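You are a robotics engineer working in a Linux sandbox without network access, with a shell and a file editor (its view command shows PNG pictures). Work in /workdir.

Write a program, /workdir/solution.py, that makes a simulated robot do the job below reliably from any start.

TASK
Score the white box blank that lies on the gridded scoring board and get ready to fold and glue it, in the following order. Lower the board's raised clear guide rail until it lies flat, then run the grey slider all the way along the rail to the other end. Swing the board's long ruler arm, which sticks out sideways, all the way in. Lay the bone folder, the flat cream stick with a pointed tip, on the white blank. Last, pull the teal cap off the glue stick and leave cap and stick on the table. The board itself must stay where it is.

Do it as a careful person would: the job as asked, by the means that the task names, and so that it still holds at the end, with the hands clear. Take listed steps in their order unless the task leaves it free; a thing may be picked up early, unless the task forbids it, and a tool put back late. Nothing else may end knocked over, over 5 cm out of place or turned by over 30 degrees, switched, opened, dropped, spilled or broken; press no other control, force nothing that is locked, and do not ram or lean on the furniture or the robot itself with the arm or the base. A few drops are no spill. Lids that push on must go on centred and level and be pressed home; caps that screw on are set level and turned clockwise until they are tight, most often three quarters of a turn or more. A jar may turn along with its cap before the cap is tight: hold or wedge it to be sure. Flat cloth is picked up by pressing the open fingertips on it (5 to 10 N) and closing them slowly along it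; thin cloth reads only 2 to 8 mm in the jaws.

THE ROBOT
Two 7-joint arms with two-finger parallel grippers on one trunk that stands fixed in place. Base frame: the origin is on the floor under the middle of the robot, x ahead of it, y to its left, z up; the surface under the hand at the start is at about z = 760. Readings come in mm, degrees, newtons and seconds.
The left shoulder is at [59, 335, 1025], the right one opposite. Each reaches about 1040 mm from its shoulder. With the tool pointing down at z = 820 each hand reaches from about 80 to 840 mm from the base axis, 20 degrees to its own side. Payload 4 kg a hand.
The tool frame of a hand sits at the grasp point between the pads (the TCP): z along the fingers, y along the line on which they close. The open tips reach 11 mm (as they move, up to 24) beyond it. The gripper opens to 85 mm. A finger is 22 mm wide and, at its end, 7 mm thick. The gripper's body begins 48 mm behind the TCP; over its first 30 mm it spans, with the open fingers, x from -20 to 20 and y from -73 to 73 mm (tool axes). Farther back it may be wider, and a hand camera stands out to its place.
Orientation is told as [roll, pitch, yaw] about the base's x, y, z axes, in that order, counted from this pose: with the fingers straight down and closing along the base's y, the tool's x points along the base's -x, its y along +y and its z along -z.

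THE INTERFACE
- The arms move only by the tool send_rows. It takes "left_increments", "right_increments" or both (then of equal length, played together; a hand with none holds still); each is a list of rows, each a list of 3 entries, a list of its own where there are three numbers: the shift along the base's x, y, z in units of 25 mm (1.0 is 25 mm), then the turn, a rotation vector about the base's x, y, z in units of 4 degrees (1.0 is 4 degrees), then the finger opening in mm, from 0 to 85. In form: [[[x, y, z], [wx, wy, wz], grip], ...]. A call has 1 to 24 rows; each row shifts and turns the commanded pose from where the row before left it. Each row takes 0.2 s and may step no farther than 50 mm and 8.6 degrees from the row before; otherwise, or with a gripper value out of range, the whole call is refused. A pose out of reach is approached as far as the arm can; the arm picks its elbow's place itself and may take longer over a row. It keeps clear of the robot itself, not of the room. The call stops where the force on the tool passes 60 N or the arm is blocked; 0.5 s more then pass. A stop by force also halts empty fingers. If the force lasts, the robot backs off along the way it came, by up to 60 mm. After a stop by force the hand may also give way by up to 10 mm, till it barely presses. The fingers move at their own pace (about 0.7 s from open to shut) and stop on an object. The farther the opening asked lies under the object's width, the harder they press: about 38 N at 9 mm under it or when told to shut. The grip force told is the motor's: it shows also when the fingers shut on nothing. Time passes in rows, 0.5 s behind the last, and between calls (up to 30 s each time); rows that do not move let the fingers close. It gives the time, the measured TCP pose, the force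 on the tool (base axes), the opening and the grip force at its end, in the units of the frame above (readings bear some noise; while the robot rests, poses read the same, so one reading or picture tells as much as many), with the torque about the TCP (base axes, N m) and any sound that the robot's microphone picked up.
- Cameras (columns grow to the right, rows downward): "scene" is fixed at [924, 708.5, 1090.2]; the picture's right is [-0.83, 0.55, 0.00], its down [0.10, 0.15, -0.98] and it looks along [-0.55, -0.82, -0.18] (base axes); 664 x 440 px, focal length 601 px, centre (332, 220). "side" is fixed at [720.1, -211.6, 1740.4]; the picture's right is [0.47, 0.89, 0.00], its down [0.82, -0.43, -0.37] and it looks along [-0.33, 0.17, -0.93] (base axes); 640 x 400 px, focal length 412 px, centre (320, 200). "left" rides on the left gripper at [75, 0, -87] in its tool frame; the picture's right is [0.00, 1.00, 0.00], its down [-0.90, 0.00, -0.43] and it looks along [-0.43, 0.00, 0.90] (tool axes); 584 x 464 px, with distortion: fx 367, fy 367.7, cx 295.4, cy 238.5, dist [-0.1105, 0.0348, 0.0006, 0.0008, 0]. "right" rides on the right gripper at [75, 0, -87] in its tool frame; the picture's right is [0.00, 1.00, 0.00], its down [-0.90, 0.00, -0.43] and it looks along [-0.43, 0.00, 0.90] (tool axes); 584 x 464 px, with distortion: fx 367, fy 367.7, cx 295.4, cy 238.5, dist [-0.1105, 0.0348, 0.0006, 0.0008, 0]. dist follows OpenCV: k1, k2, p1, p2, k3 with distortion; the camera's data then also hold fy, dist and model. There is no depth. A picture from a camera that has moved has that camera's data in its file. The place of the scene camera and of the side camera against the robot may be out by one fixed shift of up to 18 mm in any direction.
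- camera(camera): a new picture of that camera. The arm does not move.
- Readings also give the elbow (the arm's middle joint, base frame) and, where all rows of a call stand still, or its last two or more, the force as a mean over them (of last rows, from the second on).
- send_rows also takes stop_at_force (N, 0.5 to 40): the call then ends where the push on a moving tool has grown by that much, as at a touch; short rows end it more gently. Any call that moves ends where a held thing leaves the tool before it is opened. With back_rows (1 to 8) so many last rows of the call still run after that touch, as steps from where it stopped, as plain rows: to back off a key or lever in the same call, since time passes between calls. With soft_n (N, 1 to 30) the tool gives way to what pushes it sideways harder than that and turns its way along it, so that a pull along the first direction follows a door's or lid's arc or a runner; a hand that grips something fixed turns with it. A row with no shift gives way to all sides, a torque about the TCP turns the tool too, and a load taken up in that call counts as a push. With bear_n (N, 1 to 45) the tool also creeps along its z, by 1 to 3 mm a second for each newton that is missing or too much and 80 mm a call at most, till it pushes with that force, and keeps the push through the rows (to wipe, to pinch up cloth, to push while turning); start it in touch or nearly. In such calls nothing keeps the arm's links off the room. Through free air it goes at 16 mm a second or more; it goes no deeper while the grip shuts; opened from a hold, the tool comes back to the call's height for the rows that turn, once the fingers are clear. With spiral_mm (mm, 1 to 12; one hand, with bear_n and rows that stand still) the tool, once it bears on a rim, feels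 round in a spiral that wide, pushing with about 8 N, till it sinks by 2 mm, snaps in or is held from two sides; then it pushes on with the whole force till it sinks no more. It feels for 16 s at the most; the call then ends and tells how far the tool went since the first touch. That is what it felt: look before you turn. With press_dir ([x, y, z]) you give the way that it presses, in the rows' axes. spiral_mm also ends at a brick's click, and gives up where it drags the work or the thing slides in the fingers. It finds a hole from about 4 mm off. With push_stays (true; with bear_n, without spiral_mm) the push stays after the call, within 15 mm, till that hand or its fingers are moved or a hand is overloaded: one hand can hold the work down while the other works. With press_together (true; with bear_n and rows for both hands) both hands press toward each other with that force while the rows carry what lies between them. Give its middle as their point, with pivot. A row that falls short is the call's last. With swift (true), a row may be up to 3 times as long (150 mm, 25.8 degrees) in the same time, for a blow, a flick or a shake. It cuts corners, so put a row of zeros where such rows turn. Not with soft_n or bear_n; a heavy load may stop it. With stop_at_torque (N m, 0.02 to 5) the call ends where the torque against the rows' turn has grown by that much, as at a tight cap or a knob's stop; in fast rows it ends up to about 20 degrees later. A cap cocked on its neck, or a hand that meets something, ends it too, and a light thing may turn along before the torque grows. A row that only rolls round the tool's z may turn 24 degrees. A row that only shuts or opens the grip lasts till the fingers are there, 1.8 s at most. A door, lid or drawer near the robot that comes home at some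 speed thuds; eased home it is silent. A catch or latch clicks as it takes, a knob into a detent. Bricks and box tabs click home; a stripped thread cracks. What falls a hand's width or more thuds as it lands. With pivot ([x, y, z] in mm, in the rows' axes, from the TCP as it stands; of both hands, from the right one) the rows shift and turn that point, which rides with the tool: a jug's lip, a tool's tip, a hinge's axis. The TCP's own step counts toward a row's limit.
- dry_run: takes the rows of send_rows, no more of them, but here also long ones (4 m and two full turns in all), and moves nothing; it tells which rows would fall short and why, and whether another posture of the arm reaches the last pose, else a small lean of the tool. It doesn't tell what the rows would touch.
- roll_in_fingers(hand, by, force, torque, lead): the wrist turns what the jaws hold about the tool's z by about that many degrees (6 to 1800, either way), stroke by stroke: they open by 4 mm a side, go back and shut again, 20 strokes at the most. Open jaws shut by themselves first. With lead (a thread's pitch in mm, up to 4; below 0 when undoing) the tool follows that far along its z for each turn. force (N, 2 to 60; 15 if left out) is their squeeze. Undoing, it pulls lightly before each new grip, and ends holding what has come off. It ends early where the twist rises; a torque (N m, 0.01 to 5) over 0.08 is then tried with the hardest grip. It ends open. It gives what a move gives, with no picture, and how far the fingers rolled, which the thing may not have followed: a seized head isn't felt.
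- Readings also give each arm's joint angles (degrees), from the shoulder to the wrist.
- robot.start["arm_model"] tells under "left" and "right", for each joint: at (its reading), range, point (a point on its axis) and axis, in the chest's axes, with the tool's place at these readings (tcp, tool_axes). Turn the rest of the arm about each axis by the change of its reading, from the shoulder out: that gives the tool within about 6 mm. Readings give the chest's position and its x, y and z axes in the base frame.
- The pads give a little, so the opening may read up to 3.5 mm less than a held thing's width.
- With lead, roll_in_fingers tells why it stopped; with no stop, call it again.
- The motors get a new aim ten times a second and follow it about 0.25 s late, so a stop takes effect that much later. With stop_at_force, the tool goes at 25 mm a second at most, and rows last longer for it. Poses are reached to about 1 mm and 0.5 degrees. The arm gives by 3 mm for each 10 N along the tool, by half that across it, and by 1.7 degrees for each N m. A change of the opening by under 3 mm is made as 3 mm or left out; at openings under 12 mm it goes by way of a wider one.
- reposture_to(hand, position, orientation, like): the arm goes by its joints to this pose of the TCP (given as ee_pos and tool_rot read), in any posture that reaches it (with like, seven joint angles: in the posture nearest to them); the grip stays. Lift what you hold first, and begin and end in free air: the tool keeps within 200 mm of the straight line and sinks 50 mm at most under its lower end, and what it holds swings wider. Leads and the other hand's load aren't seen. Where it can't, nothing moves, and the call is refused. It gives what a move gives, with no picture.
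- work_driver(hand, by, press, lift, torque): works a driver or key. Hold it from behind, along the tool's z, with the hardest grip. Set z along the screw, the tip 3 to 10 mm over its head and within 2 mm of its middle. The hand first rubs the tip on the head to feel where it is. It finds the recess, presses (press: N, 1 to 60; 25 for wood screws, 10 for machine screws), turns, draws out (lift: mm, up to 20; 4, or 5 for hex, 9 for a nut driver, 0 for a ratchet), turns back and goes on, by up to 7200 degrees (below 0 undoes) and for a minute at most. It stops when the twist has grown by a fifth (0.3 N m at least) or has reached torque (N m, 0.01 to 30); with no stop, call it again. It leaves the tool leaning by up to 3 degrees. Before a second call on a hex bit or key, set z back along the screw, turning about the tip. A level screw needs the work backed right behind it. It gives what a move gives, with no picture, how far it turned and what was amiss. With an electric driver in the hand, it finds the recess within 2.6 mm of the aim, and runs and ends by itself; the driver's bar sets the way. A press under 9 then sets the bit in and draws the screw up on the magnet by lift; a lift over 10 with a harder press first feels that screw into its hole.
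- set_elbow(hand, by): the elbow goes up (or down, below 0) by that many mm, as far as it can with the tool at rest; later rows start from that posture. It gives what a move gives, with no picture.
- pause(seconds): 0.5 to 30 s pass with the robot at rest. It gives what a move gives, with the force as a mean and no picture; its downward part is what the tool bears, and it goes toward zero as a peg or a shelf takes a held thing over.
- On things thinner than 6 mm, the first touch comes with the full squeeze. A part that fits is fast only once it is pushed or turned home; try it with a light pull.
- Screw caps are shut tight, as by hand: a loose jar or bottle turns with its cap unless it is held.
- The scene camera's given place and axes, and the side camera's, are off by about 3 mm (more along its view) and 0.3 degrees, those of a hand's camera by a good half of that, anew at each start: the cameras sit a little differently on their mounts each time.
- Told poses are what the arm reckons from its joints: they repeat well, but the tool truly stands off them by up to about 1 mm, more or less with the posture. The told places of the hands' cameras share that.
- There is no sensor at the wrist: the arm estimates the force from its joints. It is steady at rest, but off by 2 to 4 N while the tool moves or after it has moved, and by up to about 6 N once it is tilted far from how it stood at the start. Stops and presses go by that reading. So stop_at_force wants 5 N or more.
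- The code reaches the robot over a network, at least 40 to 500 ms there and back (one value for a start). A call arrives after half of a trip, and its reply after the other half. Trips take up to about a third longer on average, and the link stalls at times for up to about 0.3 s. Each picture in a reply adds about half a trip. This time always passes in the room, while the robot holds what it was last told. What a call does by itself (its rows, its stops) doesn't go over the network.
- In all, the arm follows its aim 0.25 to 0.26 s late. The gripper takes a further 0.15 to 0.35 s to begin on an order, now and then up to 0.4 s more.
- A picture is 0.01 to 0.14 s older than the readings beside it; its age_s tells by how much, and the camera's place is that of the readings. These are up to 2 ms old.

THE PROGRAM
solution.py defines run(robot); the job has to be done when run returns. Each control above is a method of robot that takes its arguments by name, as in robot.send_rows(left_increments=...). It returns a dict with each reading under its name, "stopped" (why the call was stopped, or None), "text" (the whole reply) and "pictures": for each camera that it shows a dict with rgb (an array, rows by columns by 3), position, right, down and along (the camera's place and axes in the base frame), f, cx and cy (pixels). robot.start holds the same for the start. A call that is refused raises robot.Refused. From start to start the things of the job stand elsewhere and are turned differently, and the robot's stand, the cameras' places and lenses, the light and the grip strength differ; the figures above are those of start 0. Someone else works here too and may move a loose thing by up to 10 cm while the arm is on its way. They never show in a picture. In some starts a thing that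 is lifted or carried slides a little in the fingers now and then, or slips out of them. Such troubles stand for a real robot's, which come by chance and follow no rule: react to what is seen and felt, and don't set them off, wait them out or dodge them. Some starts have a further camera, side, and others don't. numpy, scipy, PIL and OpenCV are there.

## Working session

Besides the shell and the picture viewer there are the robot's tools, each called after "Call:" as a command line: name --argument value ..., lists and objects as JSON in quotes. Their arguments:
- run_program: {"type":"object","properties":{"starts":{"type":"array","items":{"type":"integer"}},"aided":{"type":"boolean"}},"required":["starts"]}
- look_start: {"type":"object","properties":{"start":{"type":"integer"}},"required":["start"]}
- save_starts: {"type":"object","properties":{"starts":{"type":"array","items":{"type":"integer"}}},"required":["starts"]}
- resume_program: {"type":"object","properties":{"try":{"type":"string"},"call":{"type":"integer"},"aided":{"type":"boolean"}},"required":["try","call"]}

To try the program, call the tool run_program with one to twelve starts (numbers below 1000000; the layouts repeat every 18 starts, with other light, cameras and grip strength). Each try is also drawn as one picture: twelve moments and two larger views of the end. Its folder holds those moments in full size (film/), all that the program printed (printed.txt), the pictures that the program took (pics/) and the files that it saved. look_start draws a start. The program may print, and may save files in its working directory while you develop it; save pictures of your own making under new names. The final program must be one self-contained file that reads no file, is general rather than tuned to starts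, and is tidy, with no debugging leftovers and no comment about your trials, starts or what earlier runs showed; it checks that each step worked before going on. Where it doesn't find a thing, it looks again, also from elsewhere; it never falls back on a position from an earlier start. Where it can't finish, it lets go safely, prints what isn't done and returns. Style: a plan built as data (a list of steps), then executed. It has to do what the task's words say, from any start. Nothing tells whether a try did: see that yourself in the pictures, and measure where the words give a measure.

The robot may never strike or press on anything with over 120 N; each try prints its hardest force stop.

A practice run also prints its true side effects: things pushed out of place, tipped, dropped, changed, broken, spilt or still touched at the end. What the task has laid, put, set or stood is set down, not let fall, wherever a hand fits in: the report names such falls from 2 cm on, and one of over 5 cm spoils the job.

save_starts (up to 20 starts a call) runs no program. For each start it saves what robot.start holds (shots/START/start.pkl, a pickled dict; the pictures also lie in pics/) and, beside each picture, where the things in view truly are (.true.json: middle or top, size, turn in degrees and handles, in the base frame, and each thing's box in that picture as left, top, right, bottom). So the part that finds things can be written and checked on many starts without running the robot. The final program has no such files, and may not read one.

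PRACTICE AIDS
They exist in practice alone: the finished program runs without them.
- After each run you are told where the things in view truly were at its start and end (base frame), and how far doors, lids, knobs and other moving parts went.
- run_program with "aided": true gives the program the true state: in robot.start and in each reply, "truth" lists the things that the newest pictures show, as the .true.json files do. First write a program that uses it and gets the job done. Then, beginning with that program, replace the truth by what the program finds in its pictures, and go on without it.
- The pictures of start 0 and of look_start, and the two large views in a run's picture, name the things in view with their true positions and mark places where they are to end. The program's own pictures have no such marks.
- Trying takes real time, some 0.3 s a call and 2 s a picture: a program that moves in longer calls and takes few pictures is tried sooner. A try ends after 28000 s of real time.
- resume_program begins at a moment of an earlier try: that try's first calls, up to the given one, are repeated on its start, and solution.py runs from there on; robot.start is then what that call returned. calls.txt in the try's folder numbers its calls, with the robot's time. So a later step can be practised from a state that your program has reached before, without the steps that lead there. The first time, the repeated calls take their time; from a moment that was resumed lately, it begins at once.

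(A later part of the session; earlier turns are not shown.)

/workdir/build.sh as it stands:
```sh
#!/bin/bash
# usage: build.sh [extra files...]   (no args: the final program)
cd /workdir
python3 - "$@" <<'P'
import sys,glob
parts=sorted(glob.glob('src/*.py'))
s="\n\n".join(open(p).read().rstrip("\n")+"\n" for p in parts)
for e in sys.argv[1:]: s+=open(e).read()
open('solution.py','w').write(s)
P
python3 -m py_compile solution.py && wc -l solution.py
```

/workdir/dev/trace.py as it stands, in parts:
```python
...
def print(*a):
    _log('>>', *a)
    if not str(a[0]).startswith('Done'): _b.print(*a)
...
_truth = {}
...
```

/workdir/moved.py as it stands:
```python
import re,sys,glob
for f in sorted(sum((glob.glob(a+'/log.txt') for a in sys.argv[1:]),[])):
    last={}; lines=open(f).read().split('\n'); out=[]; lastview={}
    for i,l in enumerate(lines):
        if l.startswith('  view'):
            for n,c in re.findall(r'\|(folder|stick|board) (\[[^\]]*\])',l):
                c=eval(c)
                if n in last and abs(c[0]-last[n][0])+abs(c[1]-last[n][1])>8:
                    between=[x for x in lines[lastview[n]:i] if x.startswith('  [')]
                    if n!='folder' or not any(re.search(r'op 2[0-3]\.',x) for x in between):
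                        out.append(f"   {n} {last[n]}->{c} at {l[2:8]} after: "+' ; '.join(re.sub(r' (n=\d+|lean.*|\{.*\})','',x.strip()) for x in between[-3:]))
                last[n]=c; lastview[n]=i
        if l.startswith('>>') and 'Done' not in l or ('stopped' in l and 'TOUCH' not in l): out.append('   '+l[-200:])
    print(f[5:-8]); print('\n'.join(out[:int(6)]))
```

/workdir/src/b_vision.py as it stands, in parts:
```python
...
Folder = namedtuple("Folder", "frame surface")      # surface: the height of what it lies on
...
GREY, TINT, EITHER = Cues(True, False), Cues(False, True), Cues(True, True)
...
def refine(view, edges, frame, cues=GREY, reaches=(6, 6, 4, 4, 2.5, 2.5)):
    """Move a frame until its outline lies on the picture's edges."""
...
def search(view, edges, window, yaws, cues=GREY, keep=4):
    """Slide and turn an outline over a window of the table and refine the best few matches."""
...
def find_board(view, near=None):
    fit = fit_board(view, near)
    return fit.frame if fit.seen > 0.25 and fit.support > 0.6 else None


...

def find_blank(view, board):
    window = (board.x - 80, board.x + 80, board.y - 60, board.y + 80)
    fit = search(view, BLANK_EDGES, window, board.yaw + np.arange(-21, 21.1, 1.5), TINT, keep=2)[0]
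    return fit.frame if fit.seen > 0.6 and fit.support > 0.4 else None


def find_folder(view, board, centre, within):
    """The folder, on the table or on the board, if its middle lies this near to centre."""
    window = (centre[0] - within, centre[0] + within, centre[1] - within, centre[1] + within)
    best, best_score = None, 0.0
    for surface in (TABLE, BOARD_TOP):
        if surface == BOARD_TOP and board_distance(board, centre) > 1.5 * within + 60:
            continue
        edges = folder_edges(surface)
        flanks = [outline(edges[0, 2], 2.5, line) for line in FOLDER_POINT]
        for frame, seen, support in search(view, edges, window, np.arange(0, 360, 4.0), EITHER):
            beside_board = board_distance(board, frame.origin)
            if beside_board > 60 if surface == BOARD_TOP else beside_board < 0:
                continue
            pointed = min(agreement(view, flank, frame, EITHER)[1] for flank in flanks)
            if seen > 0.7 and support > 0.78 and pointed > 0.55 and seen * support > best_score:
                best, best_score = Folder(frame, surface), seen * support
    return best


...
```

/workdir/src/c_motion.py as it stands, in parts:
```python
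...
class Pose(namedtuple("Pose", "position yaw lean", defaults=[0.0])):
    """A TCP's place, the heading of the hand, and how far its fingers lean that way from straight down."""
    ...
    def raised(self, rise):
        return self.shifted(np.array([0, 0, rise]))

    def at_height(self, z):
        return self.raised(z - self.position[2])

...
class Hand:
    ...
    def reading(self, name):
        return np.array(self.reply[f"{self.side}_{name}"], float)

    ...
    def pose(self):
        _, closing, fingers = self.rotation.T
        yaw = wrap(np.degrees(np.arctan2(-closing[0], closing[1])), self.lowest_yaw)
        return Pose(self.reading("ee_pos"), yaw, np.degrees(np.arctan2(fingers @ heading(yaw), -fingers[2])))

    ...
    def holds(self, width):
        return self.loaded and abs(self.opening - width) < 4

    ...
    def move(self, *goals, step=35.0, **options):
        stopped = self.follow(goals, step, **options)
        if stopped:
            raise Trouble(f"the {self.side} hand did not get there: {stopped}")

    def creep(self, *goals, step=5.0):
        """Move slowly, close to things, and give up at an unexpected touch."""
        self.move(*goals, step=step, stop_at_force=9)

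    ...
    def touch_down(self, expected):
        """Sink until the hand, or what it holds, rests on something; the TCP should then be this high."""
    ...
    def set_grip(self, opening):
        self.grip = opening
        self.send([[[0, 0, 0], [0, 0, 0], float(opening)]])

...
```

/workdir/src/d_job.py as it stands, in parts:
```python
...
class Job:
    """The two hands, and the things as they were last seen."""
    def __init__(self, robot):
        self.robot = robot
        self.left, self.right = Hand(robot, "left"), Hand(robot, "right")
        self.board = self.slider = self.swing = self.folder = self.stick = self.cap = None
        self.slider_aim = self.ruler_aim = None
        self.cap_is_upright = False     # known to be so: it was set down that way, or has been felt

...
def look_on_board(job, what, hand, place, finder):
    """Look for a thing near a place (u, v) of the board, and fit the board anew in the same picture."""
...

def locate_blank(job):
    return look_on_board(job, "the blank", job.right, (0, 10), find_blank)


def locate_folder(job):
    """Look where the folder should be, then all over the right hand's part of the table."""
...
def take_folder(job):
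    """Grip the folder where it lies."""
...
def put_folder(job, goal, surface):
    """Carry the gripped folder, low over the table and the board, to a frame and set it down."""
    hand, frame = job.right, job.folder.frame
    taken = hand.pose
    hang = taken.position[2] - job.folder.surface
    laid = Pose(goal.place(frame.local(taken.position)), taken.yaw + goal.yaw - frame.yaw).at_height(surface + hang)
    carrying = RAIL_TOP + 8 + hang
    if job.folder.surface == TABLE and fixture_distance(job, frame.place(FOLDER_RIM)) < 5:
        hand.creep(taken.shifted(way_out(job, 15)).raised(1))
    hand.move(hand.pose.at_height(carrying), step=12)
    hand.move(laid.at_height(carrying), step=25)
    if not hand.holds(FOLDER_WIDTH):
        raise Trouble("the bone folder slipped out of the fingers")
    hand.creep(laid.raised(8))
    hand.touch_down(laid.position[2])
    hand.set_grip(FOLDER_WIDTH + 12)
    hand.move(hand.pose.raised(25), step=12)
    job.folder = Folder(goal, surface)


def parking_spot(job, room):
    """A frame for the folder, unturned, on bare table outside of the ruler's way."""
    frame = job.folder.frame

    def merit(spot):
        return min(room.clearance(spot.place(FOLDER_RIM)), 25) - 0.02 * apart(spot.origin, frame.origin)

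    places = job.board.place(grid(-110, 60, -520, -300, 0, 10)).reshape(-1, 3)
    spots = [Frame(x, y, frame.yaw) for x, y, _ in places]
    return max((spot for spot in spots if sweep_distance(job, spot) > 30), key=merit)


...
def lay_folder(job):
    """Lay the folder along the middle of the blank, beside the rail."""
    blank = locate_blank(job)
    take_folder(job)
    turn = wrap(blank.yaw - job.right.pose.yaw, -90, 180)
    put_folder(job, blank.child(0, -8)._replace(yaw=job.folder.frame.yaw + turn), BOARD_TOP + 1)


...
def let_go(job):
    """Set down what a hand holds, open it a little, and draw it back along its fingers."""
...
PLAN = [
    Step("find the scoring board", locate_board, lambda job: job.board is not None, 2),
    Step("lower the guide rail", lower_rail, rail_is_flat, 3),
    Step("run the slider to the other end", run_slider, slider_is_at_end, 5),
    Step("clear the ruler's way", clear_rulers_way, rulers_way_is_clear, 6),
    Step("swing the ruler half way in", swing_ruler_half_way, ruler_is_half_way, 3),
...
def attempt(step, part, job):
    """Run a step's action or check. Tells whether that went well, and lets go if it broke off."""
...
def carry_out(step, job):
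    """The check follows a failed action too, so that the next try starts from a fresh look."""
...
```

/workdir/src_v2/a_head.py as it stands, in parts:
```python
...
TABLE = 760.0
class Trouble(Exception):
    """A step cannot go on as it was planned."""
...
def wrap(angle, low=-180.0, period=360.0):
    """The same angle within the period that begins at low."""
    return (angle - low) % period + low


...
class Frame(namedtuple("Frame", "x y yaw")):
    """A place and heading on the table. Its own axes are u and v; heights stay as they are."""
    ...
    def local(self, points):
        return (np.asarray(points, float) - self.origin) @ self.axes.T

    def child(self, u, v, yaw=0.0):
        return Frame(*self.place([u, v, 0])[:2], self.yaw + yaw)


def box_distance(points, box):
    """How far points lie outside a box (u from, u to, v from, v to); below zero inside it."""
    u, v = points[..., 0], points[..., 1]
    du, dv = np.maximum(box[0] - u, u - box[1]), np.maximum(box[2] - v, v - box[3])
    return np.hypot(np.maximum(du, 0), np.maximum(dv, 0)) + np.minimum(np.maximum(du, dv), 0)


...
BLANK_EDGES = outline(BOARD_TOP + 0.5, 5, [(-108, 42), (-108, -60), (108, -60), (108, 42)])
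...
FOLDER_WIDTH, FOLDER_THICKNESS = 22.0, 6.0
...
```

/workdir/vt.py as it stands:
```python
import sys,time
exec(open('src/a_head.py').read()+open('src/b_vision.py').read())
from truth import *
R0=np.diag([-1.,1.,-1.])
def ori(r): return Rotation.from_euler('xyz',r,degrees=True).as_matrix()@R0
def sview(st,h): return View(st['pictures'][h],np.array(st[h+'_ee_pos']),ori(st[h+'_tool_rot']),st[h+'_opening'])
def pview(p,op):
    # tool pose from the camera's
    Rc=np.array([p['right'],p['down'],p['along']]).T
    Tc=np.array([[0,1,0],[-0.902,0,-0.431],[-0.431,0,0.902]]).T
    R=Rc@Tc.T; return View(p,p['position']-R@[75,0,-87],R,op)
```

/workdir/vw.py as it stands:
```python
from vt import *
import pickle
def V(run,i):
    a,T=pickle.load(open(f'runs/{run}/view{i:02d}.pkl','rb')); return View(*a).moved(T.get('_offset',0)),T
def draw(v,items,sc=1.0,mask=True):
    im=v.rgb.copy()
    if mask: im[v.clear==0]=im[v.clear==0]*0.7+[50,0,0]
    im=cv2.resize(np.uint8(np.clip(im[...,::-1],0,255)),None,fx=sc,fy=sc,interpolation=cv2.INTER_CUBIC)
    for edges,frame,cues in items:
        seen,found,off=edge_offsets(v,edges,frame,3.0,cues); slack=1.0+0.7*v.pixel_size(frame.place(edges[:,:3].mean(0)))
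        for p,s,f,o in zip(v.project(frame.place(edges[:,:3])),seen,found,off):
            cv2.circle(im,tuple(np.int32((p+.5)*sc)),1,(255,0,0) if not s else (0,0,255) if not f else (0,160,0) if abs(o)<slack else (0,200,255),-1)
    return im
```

```bash
cd /workdir && python3 moved.py 'runs/021_start*' | cut -c1-260; cat > lg.sh <<'P'
#!/bin/bash
# usage: lg.sh run from-pattern to-pattern
sed -E 's/ J \[.*E \[[^]]*\]//; s/\|stick[^|]*\|cap[^|]*//; s/\|slider.*//; s/ \[\]$//; s/stop_at_force/saf/' runs/$1/log.txt | awk "/$2/{p=1} p{print} p&&/$3/{exit}" | cut -c1-170
P
chmod +x lg.sh; ./lg.sh 021_start122 "Done: swing the ruler all" "Done: lay the"
```

```text
021_start117

021_start118

021_start121

021_start122
   ] right n=16  -> [557.1, -91.6, 815.0] yaw -26.5 lean -0.0 op 0.0 F [0.0, 1.5, 0.3] J [10, 50, -29, 81, 27, 56, 108] E [377, -281, 1297] stopped in row 10 (right hand): the held thing left the tool []
   >> lay the bone folder on the blank: the right hand did not get there: stopped in row 10 (right hand): the held thing left the tool; the commanded pose is now the measured one
   16.4] right n=9  -> [568.0, 63.4, 815.5] yaw 1.1 lean -0.1 op 0.0 F [0.8, -0.1, 0.7] J [24, 63, -37, 55, 34, 72, 126] E [403, -185, 1222] stopped in row 9 (right hand): the held thing left the tool []
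   >> lay the bone folder on the blank: the right hand did not get there: stopped in row 9 (right hand): the held thing left the tool; the commanded pose is now the measured one
021_start123
   folder [576, -473, 763]->[533, -556, 763] at view14 after: [182.9] right  -> [576.9, -479.5, 819.4] yaw -86.3
021_start124

021_start125

021_start126
   folder [518, -351, 763]->[469, -368, 763] at view17 after: [174.1] right  -> [511.2, -346.4, 820.4] yaw -197.3
   folder [469, -368, 763]->[440, -379, 763] at view18 after: [175.8] right  -> [511.5, -346.8, 910.6] yaw -197.3 ; [179.8] right  -> [516.6, -359.6, 928.5] yaw -90.0
021_start127
    right n=16  -> [564.0, -277.4, 815.0] yaw -131.7 lean 0.1 op 0.0 F [2.0, -1.4, -1.7] J [-6, 43, -20, 92, 19, 48, 27] E [345, -368, 1332] stopped in row 4 (right hand): the held thing left the tool []
   >> lay the bone folder on the blank: the right hand did not get there: stopped in row 4 (right hand): the held thing left the tool; the commanded pose is now the measured one
021_start129

>> Done: swing the ruler all the way in
  [144.2] right n=6  -> [550.5, 55.3, 954.4] yaw -90.1 lean -0.0 op 85.1 F [-0.4, 0.2, 0.1] 
  view11 right |folder [537, -314, 763] 112.0 |board [550, 50, 774] -90.0 
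     find_board -> F(552.5,50.6,-0.1) (0.2s)
     find_blank -> F(561.7,70.5,1.2) (0.2s)
  [148.3] right n=13  -> [541.8, -319.4, 895.5] yaw -68.1 lean -0.1 op 85.1 F [0.6, 0.5, 0.3] 
  [149.3] right n=1  -> [541.1, -318.4, 896.0] yaw -67.5 lean 0.0 op 85.1 F [0.2, -0.1, -0.9] 
  view12 right |folder [537, -314, 763] 112.0 
     find_folder -> (F(538.0,-312.5,112.4),760.00) (0.3s)
  [151.5] right n=3  -> [539.6, -317.1, 821.1] yaw -67.5 lean 0.0 op 85.1 F [0.1, 0.3, -0.2] 
  view13 right |folder [537, -314, 763] 112.0 
     find_folder -> (F(537.6,-312.6,112.4),760.00) (0.2s)
  [153.7] right n=1  -> [539.5, -317.4, 821.2] yaw -67.5 lean 0.0 op 39.5 F [-0.4, 0.1, -0.1] 
  [154.7] right n=1  -> [539.8, -318.7, 810.0] yaw -67.5 lean -0.1 op 39.5 F [1.1, 0.0, 0.0] 
  [156.2] right n=4 {'saf': 9} -> [540.0, -318.3, 792.1] yaw -67.5 lean 0.0 op 39.5 F [0.9, 1.0, 0.2] 
  [159.0] right n=11 {'saf': 5} -> [540.4, -318.3, 782.7] yaw -67.6 lean 0.0 op 39.5 F [-0.6, -0.3, 0.5] stopped in row 10 (right hand): TOUCH
  [160.0] right n=1  -> [540.4, -318.4, 784.6] yaw -67.5 lean 0.0 op 39.5 F [0.9, 0.5, -0.4] 
  [161.6] right n=1  -> [540.4, -318.4, 784.7] yaw -67.5 lean 0.0 op 22.0 F [0.8, 0.4, -0.5] 
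  [163.0] right n=3  -> [540.0, -317.8, 815.9] yaw -67.6 lean -0.0 op 22.0 F [0.1, 1.0, -1.2] 
  [165.7] right n=16  -> [557.1, -91.6, 815.0] yaw -26.5 lean -0.0 op 0.0 F [0.0, 1.5, 0.3] stopped in row 10 (right hand): the held thing left the tool
>> lay the bone folder on the blank: the right hand did not get there: stopped in row 10 (right hand): the held thing left the tool; the commanded pose is now the measure
  [168.0] right n=8  -> [556.9, -91.1, 911.2] yaw -26.6 lean 0.0 op 0.0 F [0.7, 1.0, -0.8] 
  [171.0] right n=11  -> [553.0, 55.7, 954.1] yaw -89.9 lean 0.1 op 85.1 F [1.1, 0.8, -0.2] 
  view14 right |folder [549, -135, 763] 146.0 |board [550, 50, 774] -90.0 
     find_board -> F(552.6,50.4,-0.1) (0.2s)
     find_blank -> F(561.7,70.4,1.2) (0.2s)
  [175.1] right n=13  -> [537.3, -324.5, 930.4] yaw -90.3 lean -0.1 op 85.1 F [1.6, 0.8, -1.8] 
  view15 right |folder [549, -135, 763] 146.0 
     find_folder -> None (1.1s)
  [178.2] right n=4  -> [591.8, -327.9, 904.4] yaw -75.0 lean -0.1 op 85.1 F [0.3, -0.7, -0.5] 
  view16 right |folder [549, -135, 763] 146.0 
     find_folder -> None (1.0s)
  [180.6] right n=1  -> [592.2, -328.2, 910.8] yaw -75.0 lean -0.1 op 85.1 F [1.0, 0.5, -0.5] 
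  [182.6] right n=6  -> [499.9, -335.9, 1030.0] yaw -89.8 lean 0.1 op 85.1 F [1.2, -0.3, 0.8] 
  view17 right |folder [549, -135, 763] 146.0 
     find_folder -> None (1.7s)
  [186.5] right n=5  -> [499.9, -465.4, 1029.2] yaw -90.1 lean -0.3 op 85.1 F [1.6, 0.8, -0.8] 
  view18 right |folder [549, -135, 763] 146.0 
     find_folder -> None (0.9s)
  [190.4] right n=9  -> [499.3, -205.2, 1030.2] yaw -89.9 lean 0.3 op 85.1 F [0.2, -0.2, 0.0] 
  view19 right |folder [549, -135, 763] 146.0 |board [550, 50, 774] -90.0 
     find_folder -> (F(551.3,-135.3,145.9),760.00) (1.8s)
  [195.4] right n=10  -> [552.6, 55.7, 954.2] yaw -89.9 lean 0.3 op 85.1 F [0.2, -0.2, -0.1] 
  view20 right |folder [549, -135, 763] 146.0 |board [550, 50, 774] -90.0 
     find_board -> F(552.8,50.5,-0.1) (0.2s)
     find_blank -> F(561.8,70.4,1.2) (0.1s)
  [198.7] right n=9  -> [557.0, -138.7, 896.2] yaw -34.3 lean -0.6 op 85.1 F [-0.1, 0.8, 0.1] 
  [199.7] right n=1  -> [556.8, -138.7, 896.1] yaw -34.3 lean -0.0 op 85.1 F [0.1, -0.6, -0.4] 
  view21 right |folder [549, -135, 763] 146.0 |board [550, 50, 774] -90.0 
     find_folder -> (F(549.9,-133.7,145.8),760.00) (0.8s)
  [202.3] right n=3  -> [554.3, -136.8, 820.1] yaw -34.3 lean 0.0 op 85.1 F [-0.1, 0.9, 0.2] 
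  view22 right |folder [549, -135, 763] 146.0 |board [550, 50, 774] -90.0 
     find_folder -> (F(549.9,-134.0,145.8),760.00) (0.2s)
  [204.7] right n=1  -> [554.1, -136.9, 820.3] yaw -34.0 lean 0.4 op 40.1 F [0.8, 0.6, 0.1] 
  [205.7] right n=1  -> [554.7, -137.5, 809.7] yaw -34.0 lean -0.2 op 40.1 F [-1.1, -0.6, -0.3] 
  [207.3] right n=4 {'saf': 9} -> [555.1, -137.3, 791.9] yaw -34.5 lean -0.1 op 40.1 F [0.3, -0.1, -0.1] 
  [210.2] right n=11 {'saf': 5} -> [555.6, -137.6, 782.8] yaw -34.5 lean -0.1 op 40.1 F [-0.6, -0.3, 1.4] stopped in row 10 (right hand): TOUCH
  [211.1] right n=1  -> [555.2, -137.7, 785.1] yaw -34.5 lean -0.2 op 40.1 F [0.2, 0.7, 0.6] 
  [212.5] right n=1  -> [555.4, -137.6, 784.9] yaw -34.5 lean -0.2 op 22.0 F [-0.1, 0.7, 0.5] 
  [213.8] right n=3  -> [554.9, -137.9, 815.4] yaw -34.5 lean -0.1 op 22.0 F [-0.3, 0.8, -0.9] 
  [216.4] right n=9  -> [568.0, 63.4, 815.5] yaw 1.1 lean -0.1 op 0.0 F [0.8, -0.1, 0.7] stopped in row 9 (right hand): the held thing left the tool
>> lay the bone folder on the blank: the right hand did not get there: stopped in row 9 (right hand): the held thing left the tool; the commanded pose is now the measured
  [218.8] right n=8  -> [568.0, 63.6, 910.7] yaw 1.0 lean 0.1 op 0.0 F [1.1, 1.3, 0.0] 
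  [222.5] right n=15  -> [552.7, 56.2, 954.8] yaw -90.0 lean -0.1 op 84.7 F [0.6, 0.7, 0.1] 
  view23 right |folder [559, 12, 782] 172.0 |board [550, 50, 774] -90.0 
     find_board -> F(552.6,50.4,-0.1) (0.1s)
     find_blank -> F(562.8,59.8,-7.3) (0.1s)
  [225.6] right n=8  -> [549.3, -144.6, 930.4] yaw -89.9 lean -0.1 op 84.7 F [0.0, 0.2, -0.3] 
  view24 right |folder [559, 12, 782] 172.0 |board [550, 50, 774] -90.0 
     find_folder -> None (1.4s)
  [228.9] right n=4  -> [605.1, -150.2, 904.9] yaw -75.3 lean -0.2 op 84.7 F [0.1, 0.2, 0.2] 
  view25 right |folder [559, 12, 782] 172.0 |board [550, 50, 774] -90.0 
     find_folder -> None (1.0s)
  [231.3] right n=1  -> [604.7, -150.3, 909.5] yaw -75.3 lean -0.3 op 84.7 F [1.1, 1.0, -1.0] 
  [233.9] right n=9  -> [499.4, -335.2, 1031.1] yaw -89.8 lean 0.1 op 84.7 F [-0.1, 0.4, 0.1] 
  view26 right |folder [559, 12, 782] 172.0 
     find_folder -> None (1.6s)
  [237.7] right n=5  -> [500.0, -466.1, 1029.5] yaw -90.2 lean 0.0 op 84.7 F [-0.4, 1.0, 0.6] 
  view27 right |folder [559, 12, 782] 172.0 
     find_folder -> None (1.1s)
  [242.0] right n=9  -> [500.6, -205.0, 1030.5] yaw -89.9 lean 0.1 op 84.7 F [0.0, -0.3, -0.1] 
  view28 right |folder [559, 12, 782] 172.0 |board [550, 50, 774] -90.0 
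     find_folder -> None (1.8s)
  [246.6] right n=8  -> [519.8, -5.4, 1029.4] yaw -89.9 lean 0.1 op 84.7 F [0.8, 1.6, 1.1] 
  view29 right |folder [559, 12, 782] 172.0 |board [550, 50, 774] -90.0 
     find_folder -> (F(561.2,12.9,172.2),779.00) (1.4s)
  [250.2] right n=5  -> [552.8, 56.2, 954.9] yaw -89.9 lean 0.1 op 84.7 F [-0.2, 0.1, -0.9] 
  view30 right |folder [559, 12, 782] 172.0 |board [550, 50, 774] -90.0 
     find_board -> F(552.6,50.3,-0.1) (0.2s)
     find_blank -> F(562.4,59.7,-7.2) (0.1s)
  [254.3] right n=13  -> [566.7, 11.5, 914.4] yaw -8.1 lean -0.1 op 84.7 F [-0.2, 0.5, -0.7] 
  [255.3] right n=1  -> [567.3, 12.1, 914.4] yaw -7.6 lean -0.1 op 84.7 F [-0.2, 0.9, -0.3] 
  view31 right |folder [559, 12, 782] 172.0 |board [550, 50, 774] -90.0 
     find_folder -> (F(559.0,13.6,172.2),779.00) (0.7s)
  [258.2] right n=3  -> [565.6, 12.7, 839.9] yaw -8.1 lean -0.1 op 84.7 F [-0.4, -0.2, -0.6] 
  view32 right |folder [559, 12, 782] 172.0 |board [550, 50, 774] -90.0 
     find_folder -> (F(559.2,13.7,172.2),779.00) (0.5s)
  [260.7] right n=1  -> [565.3, 13.0, 840.2] yaw -8.1 lean -0.1 op 40.9 F [-0.1, -0.4, -0.4] 
  [261.7] right n=1  -> [564.9, 12.7, 829.8] yaw -7.6 lean -0.1 op 40.9 F [0.3, -0.1, 0.3] 
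  [263.4] right n=4 {'saf': 9} -> [565.4, 12.7, 810.0] yaw -7.6 lean -0.1 op 40.9 F [-0.6, -0.7, -0.5] 
  [266.0] right n=10 {'saf': 5} -> [566.4, 12.6, 802.4] yaw -7.6 lean -0.1 op 40.9 F [0.2, -0.6, 0.5] stopped in row 9 (right hand): TOUCH
  [267.0] right n=1  -> [565.9, 12.5, 803.7] yaw -7.6 lean -0.1 op 40.9 F [-0.5, -0.4, -0.3] 
  [268.5] right n=1  -> [565.1, 12.6, 804.4] yaw -8.0 lean 0.1 op 22.0 F [0.5, 0.0, -0.7] 
  [269.7] right n=2  -> [565.1, 12.4, 816.1] yaw -8.0 lean 0.1 op 22.0 F [0.8, 0.4, -1.2] 
  [270.9] right n=2  -> [567.3, 51.1, 815.8] yaw -7.5 lean 0.2 op 22.0 F [0.7, 1.0, 0.4] 
  [271.9] right n=1 {'saf': 9} -> [567.7, 50.8, 814.6] yaw -7.0 lean 0.1 op 22.0 F [0.9, -1.1, -0.4] 
  [274.7] right n=11 {'saf': 5} -> [567.9, 50.6, 805.0] yaw -7.0 lean 0.1 op 22.0 F [1.4, -1.1, 3.0] stopped in row 10 (right hand): TOUCH
  [276.0] right n=1  -> [567.9, 50.6, 804.5] yaw -7.0 lean 0.1 op 34.0 F [0.3, 0.3, 1.9] 
  [277.4] right n=3  -> [568.0, 50.9, 829.3] yaw -7.0 lean -0.2 op 34.0 F [-0.9, 1.0, -0.6] 
  [278.8] right n=3  -> [567.9, 50.4, 910.0] yaw -7.0 lean 0.0 op 34.0 F [1.3, 0.4, 0.2] 
  [282.2] right n=13  -> [552.6, 56.5, 956.1] yaw -89.9 lean -0.2 op 85.1 F [-0.2, -0.5, -0.3] 
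  view33 right |folder [561, 48, 782] 173.0 |board [550, 50, 774] -90.0 
     find_board -> F(552.8,50.6,-0.1) (0.1s)
     find_blank -> F(561.2,67.4,1.3) (0.1s)
  [283.9] right n=2  -> [561.0, 41.1, 929.1] yaw -90.2 lean 0.2 op 85.1 F [0.0, 0.1, 0.4] 
  view34 right |folder [561, 48, 782] 173.0 |board [550, 50, 774] -90.0 
     find_folder -> (F(562.9,49.0,173.3),779.00) (0.8s)
>> Done: lay the bone folder on the blank
```

```bash
cd /workdir && cat > t24.py <<'P'
from vw import *
ims=[]
for a in sys.argv[1:]:
    r,i=a.split(':'); v,T=V(r,int(i)); ims.append(np.uint8(np.clip(v.camera['rgb'][...,::-1],0,255)))
while len(ims)%2: ims.append(ims[0]*0)
cv2.imwrite('v/a.png',np.vstack([np.hstack(ims[i:i+2]) for i in range(0,len(ims),2)]))
P
python3 t24.py 021_start122:21 021_start122:23; grep -n "163.0\|161.6" runs/021_start122/calls.txt; ./lg.sh 021_start118 "Done: swing the ruler all" "Done: lay the" | cut -c1-120 | head -24; grep -n "1[5-9][0-9]\.. s" runs/021_start118/calls.txt | tr '\n' ' '
```

```text
69:69 161.6 s send_rows
70:70 163.0 s send_rows
>> Done: swing the ruler all the way in
  [154.9] right n=6  -> [550.9, 4.6, 954.7] yaw -90.0 lean 0.2 op 85.1 F [-0.2, -0.3, 1.0] 
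  view12 right |folder [501, -399, 763] 73.0 |board [550, 0, 774] -90.0 
     find_board -> F(552.0,-0.0,-0.2) (0.2s)
     find_blank -> F(561.7,19.8,1.1) (0.2s)
  [159.1] right n=14  -> [500.0, -405.4, 895.7] yaw -106.8 lean -0.1 op 85.1 F [-0.2, 0.2, 0.0] 
  [159.9] right n=1  -> [500.9, -404.0, 895.8] yaw -106.8 lean -0.1 op 85.1 F [-0.9, -0.2, 0.0] 
  view13 right |folder [501, -399, 763] 73.0 
     find_folder -> (F(502.0,-399.5,73.1),760.00) (0.4s)
  [161.9] right n=3  -> [500.4, -405.7, 820.8] yaw -106.8 lean 0.2 op 85.1 F [-0.3, 0.3, 0.7] 
  view14 right |folder [501, -399, 763] 73.0 
     find_folder -> (F(502.2,-399.9,73.1),760.00) (0.2s)
  [164.2] right n=1  -> [500.3, -405.7, 820.6] yaw -106.8 lean 0.2 op 40.0 F [-0.5, 0.3, 0.2] 
  [165.1] right n=1  -> [500.7, -405.6, 810.4] yaw -107.3 lean -0.1 op 40.0 F [-0.4, -0.1, 1.5] 
  [166.6] right n=4 {'saf': 9} -> [500.1, -405.1, 791.1] yaw -106.8 lean -0.1 op 40.0 F [-0.1, 0.1, 1.1] 
  [169.3] right n=11 {'saf': 5} -> [500.0, -405.0, 782.2] yaw -106.8 lean -0.1 op 40.0 F [-1.0, -0.4, 1.3] stopped in ro
  [170.2] right n=1  -> [499.8, -404.9, 784.6] yaw -106.8 lean 0.2 op 40.0 F [-1.1, -0.2, 0.5] 
  [171.5] right n=1  -> [499.9, -404.9, 784.5] yaw -106.8 lean 0.2 op 22.1 F [-1.2, -0.3, 0.4] 
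  [172.8] right n=3  -> [499.7, -405.4, 815.2] yaw -106.8 lean -0.1 op 22.1 F [-0.5, 0.0, 0.4] 
  [177.0] right n=17  -> [555.7, 13.1, 814.7] yaw -178.8 lean 0.2 op 22.1 F [-0.9, -0.5, 0.9] 
  [177.9] right n=1 {'saf': 9} -> [556.7, 12.0, 812.7] yaw -178.8 lean -0.2 op 22.1 F [-0.8, -0.3, 0.7] 
  [180.7] right n=11 {'saf': 5} -> [557.2, 12.3, 803.9] yaw -178.8 lean -0.1 op 22.1 F [-0.2, 0.2, 1.7] stopped in row 1
  [182.1] right n=1  -> [557.2, 12.3, 803.9] yaw -178.8 lean -0.1 op 33.6 F [-0.3, 0.0, 1.0] 
  [183.4] right n=3  -> [556.5, 12.0, 828.6] yaw -178.9 lean -0.1 op 33.6 F [-0.6, -0.6, -0.4] 
63:63 152.6 s send_rows 64:64 152.7 s camera 65:65 154.9 s send_rows 66:66 155.1 s camera 67:67 159.1 s send_rows 68:68 159.9 s send_rows 69:69 160.1 s camera 70:70 161.9 s send_rows 71:71 162.1 s camera 72:72 164.2 s send_rows 73:73 165.1 s send_rows 74:74 166.6 s send_rows 75:75 169.3 s send_rows 76:76 170.2 s send_rows 77:77 171.5 s send_rows 78:78 172.8 s send_rows 79:79 177.0 s send_rows 80:80 177.9 s send_rows 81:81 180.7 s send_rows 82:82 182.1 s send_rows 83:83 183.4 s send_rows 84:84 184.7 s send_rows 85:85 188.2 s send_rows 86:86 188.4 s camera 87:87 190.0 s send_rows 88:88 190.1 s camera 89:89 195.0 s send_rows 90:90 196.0 s reposture_to 91:91 199.5 s send_rows 92:92 199.6 s camera 
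```

View /workdir/v/a.png

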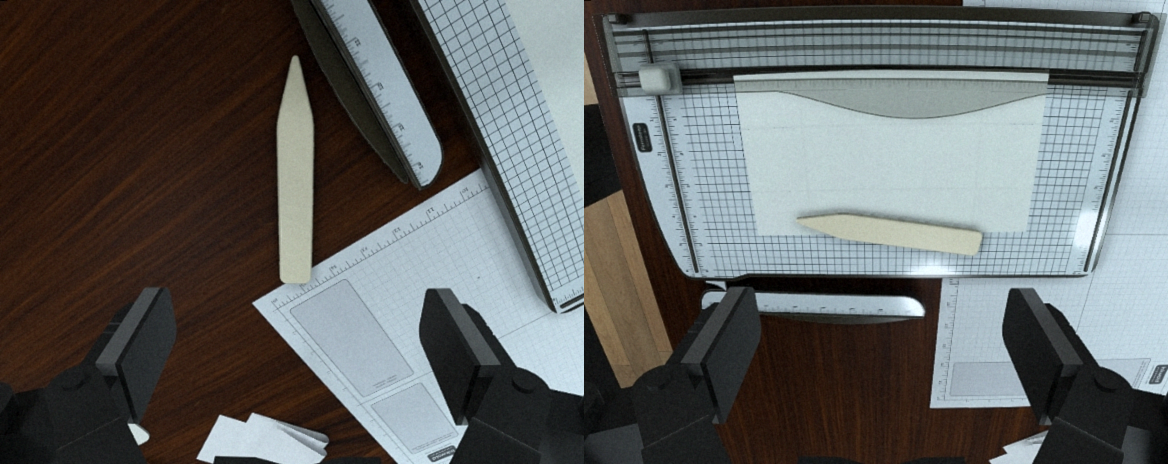

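```bash
cd /workdir && python3 - <<'P'
p='src/b_vision.py'; s=open(p).read()
old=s[s.index('def find_blank('):s.index('def find_folder(')]
new='''def find_blank(view, board, last):
    """The blank's frame. Its last one is tried first, since the folder on it can pass for an edge."""
    window = (board.x - 80, board.x + 80, board.y - 60, board.y + 80)
    fits = [refine(view, BLANK_EDGES, last, TINT)] if last else []
    fits += search(view, BLANK_EDGES, window, board.yaw + np.arange(-21, 21.1, 1.5), TINT, keep=2)
    return next((fit.frame for fit in fits if fit.seen > 0.6 and fit.support > 0.4), None)


'''
s=s.replace(old,new); open(p,'w').write(s)
p='src/d_job.py'; s=open(p).read()
s=s.replace("self.board = self.slider = self.swing = self.folder","self.board = self.slider = self.swing = self.blank = self.folder")
s=s.replace('''    return look_on_board(job, "the blank", job.right, (0, 10), find_blank)''','''    job.blank = look_on_board(job, "the blank", job.right, (0, 10), partial(find_blank, last=job.blank))''')
s=s.replace('''    blank = locate_blank(job)
    take_folder(job)
    turn = wrap(blank.yaw - job.right.pose.yaw, -90, 180)
    put_folder(job, blank.child(0, -8)''','''    if job.blank is None:
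        locate_blank(job)
    take_folder(job)
    turn = wrap(job.blank.yaw - job.right.pose.yaw, -90, 180)
    put_folder(job, job.blank.child(0, -8)''')
s=s.replace('''    blank = locate_blank(job)
    locate_folder(job)
    return box_distance(blank.local(''','''    locate_blank(job)
    locate_folder(job)
    return box_distance(job.blank.local(''')
old=s[s.index('    hand.move(hand.pose.at_height(carrying), step=12)'):s.index('def parking_spot')]
new='''    try:
        hand.move(hand.pose.at_height(carrying), step=12)
        hand.move(laid.at_height(carrying), step=25)
    finally:
        job.folder = Folder(Frame(*hand.pose.position[:2], goal.yaw), surface)      # where to look for it next
    hand.creep(laid.raised(8))
    hand.touch_down(laid.position[2])
    if not hand.holds(FOLDER_WIDTH):
        raise Trouble("the bone folder slipped out of the fingers")
    hand.set_grip(FOLDER_WIDTH + 12)
    hand.move(hand.pose.raised(25), step=12)


'''
s=s.replace(old,new); open(p,'w').write(s)
P
cat > t25.py <<'P'
from vw import *
for i in (11,23,30,33):
    v,T=V('021_start122',i); b=find_board(v)
    print(i,refine(v,BLANK_EDGES,Frame(561.7,70.5,1.2),TINT),search(v,BLANK_EDGES,(b.x-80,b.x+80,b.y-60,b.y+80),np.arange(-21,21.1,1.5),TINT,keep=2)[0])
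P
python3 t25.py | sed 's/np.float64//g' | cut -c1-330
cat > dev/e10.py <<'P'

DROPS = [(555, -148, -170), (555, -120, -170), (555, -98, -175), (555, -130, -135), (555, -110, -100), (560, -85, -170), (540, -158, -180)]
def run(robot):
    job = Job(robot); R = job.right
    job.board = Frame(552., 0., -0.2); job.swing = 88.; job.blank = Frame(561.7, 19.8, 1.1)
    for hand in (job.left, job.right):
        hand.easy_posture = hand.reading('joint angles'); hand.grip = hand.opening
    R.grip = 0
    step = [s for s in PLAN if s.name.startswith('lay the')][0]
    for x, y, yaw in DROPS:
        print('DROP', x, y, yaw)
        yaw = wrap(yaw, R.pose.yaw - 90, 180)
        R.move(R.pose.at_height(815), Pose(np.array([x, y, 815.]), yaw), step=25)
        R.set_grip(34); R.set_grip(0)
        job.folder = Folder(Frame(x, y + 30, 0), TABLE)
        let_go(job); attempt(step, step.check, job)
        print('   fell', _truth.get('bone folder'))
        ok = carry_out(step, job)
        print('   RESULT', ok, robot.camera(camera='right')['time_s'], _truth.get('bone folder'), _truth.get('scoring board', {}).get('centre'))
        if not ok: return
        take_folder(job)
P
./build.sh dev/trace.py dev/e10.py
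```

```text
11 Fit(frame=Frame(x=(561.6745115487432), y=(70.52368365106705), yaw=(1.153077205030951)), seen=(1.0), support=(0.9156626506024096)) Fit(frame=Frame(x=(561.682059301728), y=(70.51176613135375), yaw=(1.1416964973889734)), seen=(1.0), support=(0.9156626506024096))
23 Fit(frame=Frame(x=(561.7189345553854), y=(70.18140157116103), yaw=(1.078232220325542)), seen=(1.0), support=(0.6385542168674698)) Fit(frame=Frame(x=(562.6870443109419), y=(59.96684583650571), yaw=(-7.5498491467887385)), seen=(1.0), support=(0.4578313253012048))
30 Fit(frame=Frame(x=(561.7161328845021), y=(70.06090700100115), yaw=(1.072730106639963)), seen=(1.0), support=(0.6626506024096386)) Fit(frame=Frame(x=(562.4580538875678), y=(59.82170475989302), yaw=(-7.513425119965384)), seen=(1.0), support=(0.4578313253012048))
33 Fit(frame=Frame(x=(561.1587510827839), y=(67.42835157535913), yaw=(1.2611360488930874)), seen=(1.0), support=(0.9036144578313253)) Fit(frame=Frame(x=(561.2095635520694), y=(67.4305341098738), yaw=(1.2675933228461718)), seen=(1.0), support=(0.9036144578313253))
1333 solution.py
```

Call:
resume_program --try "021_start118" --call 78 --aided true

```text
start 118: the program crashed; ended at 244 s after 44 calls; force stops 0; side effects: none; picture: runs/022_start118/film.png
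truly, at the start (base frame, mm): clear guide rail middle [552.0, 115.0, 813.0], turned to 91.0 degrees (shut 0.0, open 92.0); scoring slider middle [708.0, 120.0, 823.0], slid to 0.0 (shut 0.0, open 305.0); swing-out ruler middle [404.0, -195.0, 773.0], turned to 0.0 degrees (shut 88.0, open 0.0); bone folder middle [501.0, -399.0, 763.0], turned 73.0 degrees; white box blank middle [560.0, 20.0, 779.0], its own corners [[451.0, 78.0, 779.0], [453.0, -42.0, 779.0], [669.0, -38.0, 779.0], [667.0, 83.0, 779.0]], 100% lying open; glue stick middle [485.0, 280.0, 801.0], turned -90.0 degrees; glue stick cap middle [485.0, 280.0, 839.0], turned -90.0 degrees; scoring board middle [550.0, 0.0, 774.0], turned -90.0 degrees; scoring button middle [708.0, 128.0, 822.0], slid to -0.0 (shut 0.0, open 2.0)
truly, at the end (base frame, mm): clear guide rail middle [552.0, 88.0, 783.0], turned to -0.0 degrees (shut 0.0, open 92.0); scoring slider middle [403.0, 78.0, 787.0], slid to 304.9 (shut 0.0, open 305.0); swing-out ruler middle [492.0, -112.0, 773.0], turned to 88.0 degrees (shut 88.0, open 0.0); bone folder middle [564.0, 11.0, 782.0], turned 1.0 degrees; white box blank middle [560.0, 20.0, 779.0], its own corners [[451.0, 78.0, 779.0], [453.0, -42.0, 779.0], [669.0, -38.0, 779.0], [667.0, 83.0, 779.0]], 100% lying open; glue stick middle [485.0, 280.0, 801.0], turned -90.0 degrees; scoring board middle [550.0, 0.0, 774.0], turned -90.0 degrees; scoring button middle [403.0, 78.0, 795.0], slid to -0.0 (shut 0.0, open 2.0); glue stick cap middle [485.0, 280.0, 839.0], turned -90.0 degrees; grid sheet middle [748.0, -49.0, 760.0], its own corners [[608.0, 167.0, 760.0], [608.0, -265.0, 760.0], [888.0, -265.0, 760.0], [888.0, 167.0, 760.0]], 100% lying open; scored card base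 middle [710.0, 495.0, 760.0], its own corners [[600.0, 561.0, 761.0], [605.0, 421.0, 761.0], [820.0, 429.0, 761.0], [815.0, 569.0, 761.0]], 100% lying open; orange box blank middle [715.0, 335.0, 760.0], its own corners [[610.0, 401.0, 761.0], [604.0, 280.0, 761.0], [820.0, 269.0, 761.0], [826.0, 390.0, 761.0]], 100% lying open; folded paper slip middle [767.0, -351.0, 769.0], its own corners [[724.0, -331.0, 762.0], [759.0, -398.0, 762.0], [761.0, -397.0, 763.0], [726.0, -331.0, 763.0]], 52% lying open
truly, parts that move: clear guide rail turns from 0 (shut) to 92 (open) degrees: 91 at the start, -0 to 91 on the way, -0 at the end; scoring slider slides from 0 (shut) to 305 (open) mm: 0 at the start, 0 to 304.9 on the way, 304.9 at the end; swing-out ruler turns from 88 (shut) to 0 (open) degrees: 0 at the start, 0 to 88 on the way, 88 at the end; scoring button slides from 0 (shut) to 2 (open) mm: -0 at the start, -0 to -0 on the way, -0 at the end; punch lever turns from 0 (shut) to 8 (open) degrees: -0 at the start, -0 to -0 on the way, -0 at the end; orange ink pad lid turns from 0 (shut) to 150 (open) degrees: -0 at the start, -0 to -0 on the way, -0 at the end
DROP 555 -148 -170
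   fell {'name': 'bone folder', 'centre': [562.0, -151.0, 763.0], 'size': [147.0, 22.0, 6.0], 'yaw': 9.0, 'tilt': 0, 'foot_top_z': [760.0, 767.0]}
Traceback (most recent call last):
  File "solution.py", line 1331, in run
    print('   RESULT', ok, robot.camera(camera='right')['time_s'], _truth.get('bone folder'), _truth.get('scoring board', {}).get('centre'))
                           ~~~~~~~~~~~~~~~~~~~~~~~~~~~~^^^^^^^^^^
KeyError: 'time_s'
```

```bash
cd /workdir && sed -i "s/robot.camera(camera='right')\['time_s'\]/R.reply['time_s']/" dev/e10.py && ./build.sh dev/trace.py dev/e10.py
```

```text
1333 solution.py
```

Call:
resume_program --try "021_start118" --call 78 --aided true

```text
start 118: the program ran to its end; ended at 729 s after 298 calls; force stops 0; side effects: none; picture: runs/023_start118/film.png
truly, at the start (base frame, mm): clear guide rail middle [552.0, 115.0, 813.0], turned to 91.0 degrees (shut 0.0, open 92.0); scoring slider middle [708.0, 120.0, 823.0], slid to 0.0 (shut 0.0, open 305.0); swing-out ruler middle [404.0, -195.0, 773.0], turned to 0.0 degrees (shut 88.0, open 0.0); bone folder middle [501.0, -399.0, 763.0], turned 73.0 degrees; white box blank middle [560.0, 20.0, 779.0], its own corners [[451.0, 78.0, 779.0], [453.0, -42.0, 779.0], [669.0, -38.0, 779.0], [667.0, 83.0, 779.0]], 100% lying open; glue stick middle [485.0, 280.0, 801.0], turned -90.0 degrees; glue stick cap middle [485.0, 280.0, 839.0], turned -90.0 degrees; scoring board middle [550.0, 0.0, 774.0], turned -90.0 degrees; scoring button middle [708.0, 128.0, 822.0], slid to -0.0 (shut 0.0, open 2.0)
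truly, at the end (base frame, mm): clear guide rail middle [552.0, 88.0, 783.0], turned to -0.0 degrees (shut 0.0, open 92.0); scoring slider middle [403.0, 78.0, 787.0], slid to 304.9 (shut 0.0, open 305.0); swing-out ruler middle [492.0, -112.0, 773.0], turned to 88.0 degrees (shut 88.0, open 0.0); bone folder middle [560.0, -176.0, 763.0], turned 20.0 degrees; white box blank middle [560.0, 20.0, 779.0], its own corners [[451.0, 78.0, 779.0], [453.0, -42.0, 779.0], [669.0, -38.0, 779.0], [667.0, 83.0, 779.0]], 100% lying open; glue stick middle [485.0, 280.0, 801.0], turned -90.0 degrees; glue stick cap middle [485.0, 280.0, 839.0], turned -90.0 degrees; note card middle [632.0, -635.0, 760.0], its own corners [[597.0, -570.0, 760.0], [591.0, -696.0, 760.0], [667.0, -700.0, 760.0], [673.0, -574.0, 760.0]], 100% lying open; pulpboard coaster middle [635.0, -490.0, 761.0], turned -88.0 degrees; rubber stamp middle [707.0, -588.0, 773.0], turned -111.0 degrees; rubber stamp middle [722.0, -505.0, 773.0], turned -81.0 degrees; rubber stamp middle [728.0, -685.0, 773.0], turned -62.0 degrees; wooden plaque middle [632.0, -785.0, 763.0], turned -87.0 degrees; ink dauber middle [710.0, -765.0, 785.0], turned -90.0 degrees; cleaning cloth middle [452.0, -856.0, 762.0], its own corners [[367.0, -794.0, 761.0], [396.0, -940.0, 763.0], [537.0, -915.0, 767.0], [514.0, -771.0, 762.0]], 100% lying open; scored card base middle [710.0, 495.0, 760.0], its own corners [[600.0, 561.0, 761.0], [605.0, 421.0, 761.0], [820.0, 429.0, 761.0], [815.0, 569.0, 761.0]], 100% lying open
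truly, parts that move: clear guide rail turns from 0 (shut) to 92 (open) degrees: 91 at the start, -0 to 91 on the way, -0 at the end; scoring slider slides from 0 (shut) to 305 (open) mm: 0 at the start, 0 to 304.9 on the way, 304.9 at the end; swing-out ruler turns from 88 (shut) to 0 (open) degrees: 0 at the start, 0 to 88 on the way, 88 at the end; scoring button slides from 0 (shut) to 2 (open) mm: -0 at the start, -0 to -0 on the way, -0 at the end; orange ink pad lid turns from 0 (shut) to 150 (open) degrees: -0 at the start, -0 to -0 on the way, -0 at the end
DROP 555 -148 -170
   fell {'name': 'bone folder', 'centre': [562.0, -151.0, 763.0], 'size': [147.0, 22.0, 6.0], 'yaw': 9.0, 'tilt': 0, 'foot_top_z': [760.0, 767.0]}
lay the bone folder on the blank: the bone folder is not to be seen
lay the bone folder on the blank: the bone folder is not to be seen
lay the bone folder on the blank: the bone folder is not to be seen
lay the bone folder on the blank: the bone folder is not to be seen
lay the bone folder on the blank: the bone folder is not to be seen
lay the bone folder on the blank: the bone folder is not to be seen
lay the bone folder on the blank: the bone folder is not to be seen
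lay the bone folder on the blank: the bone folder is not to be seen
lay the bone folder on the blank: the bone folder is not to be seen
lay the bone folder on the blank: the bone folder is not to be seen
   RESULT False 729.0 {'name': 'bone folder', 'centre': [560.0, -176.0, 763.0], 'size': [147.0, 22.0, 6.0], 'yaw': 20.0, 'tilt': 0, 'foot_top_z': [760.0, 766.0]} None
```

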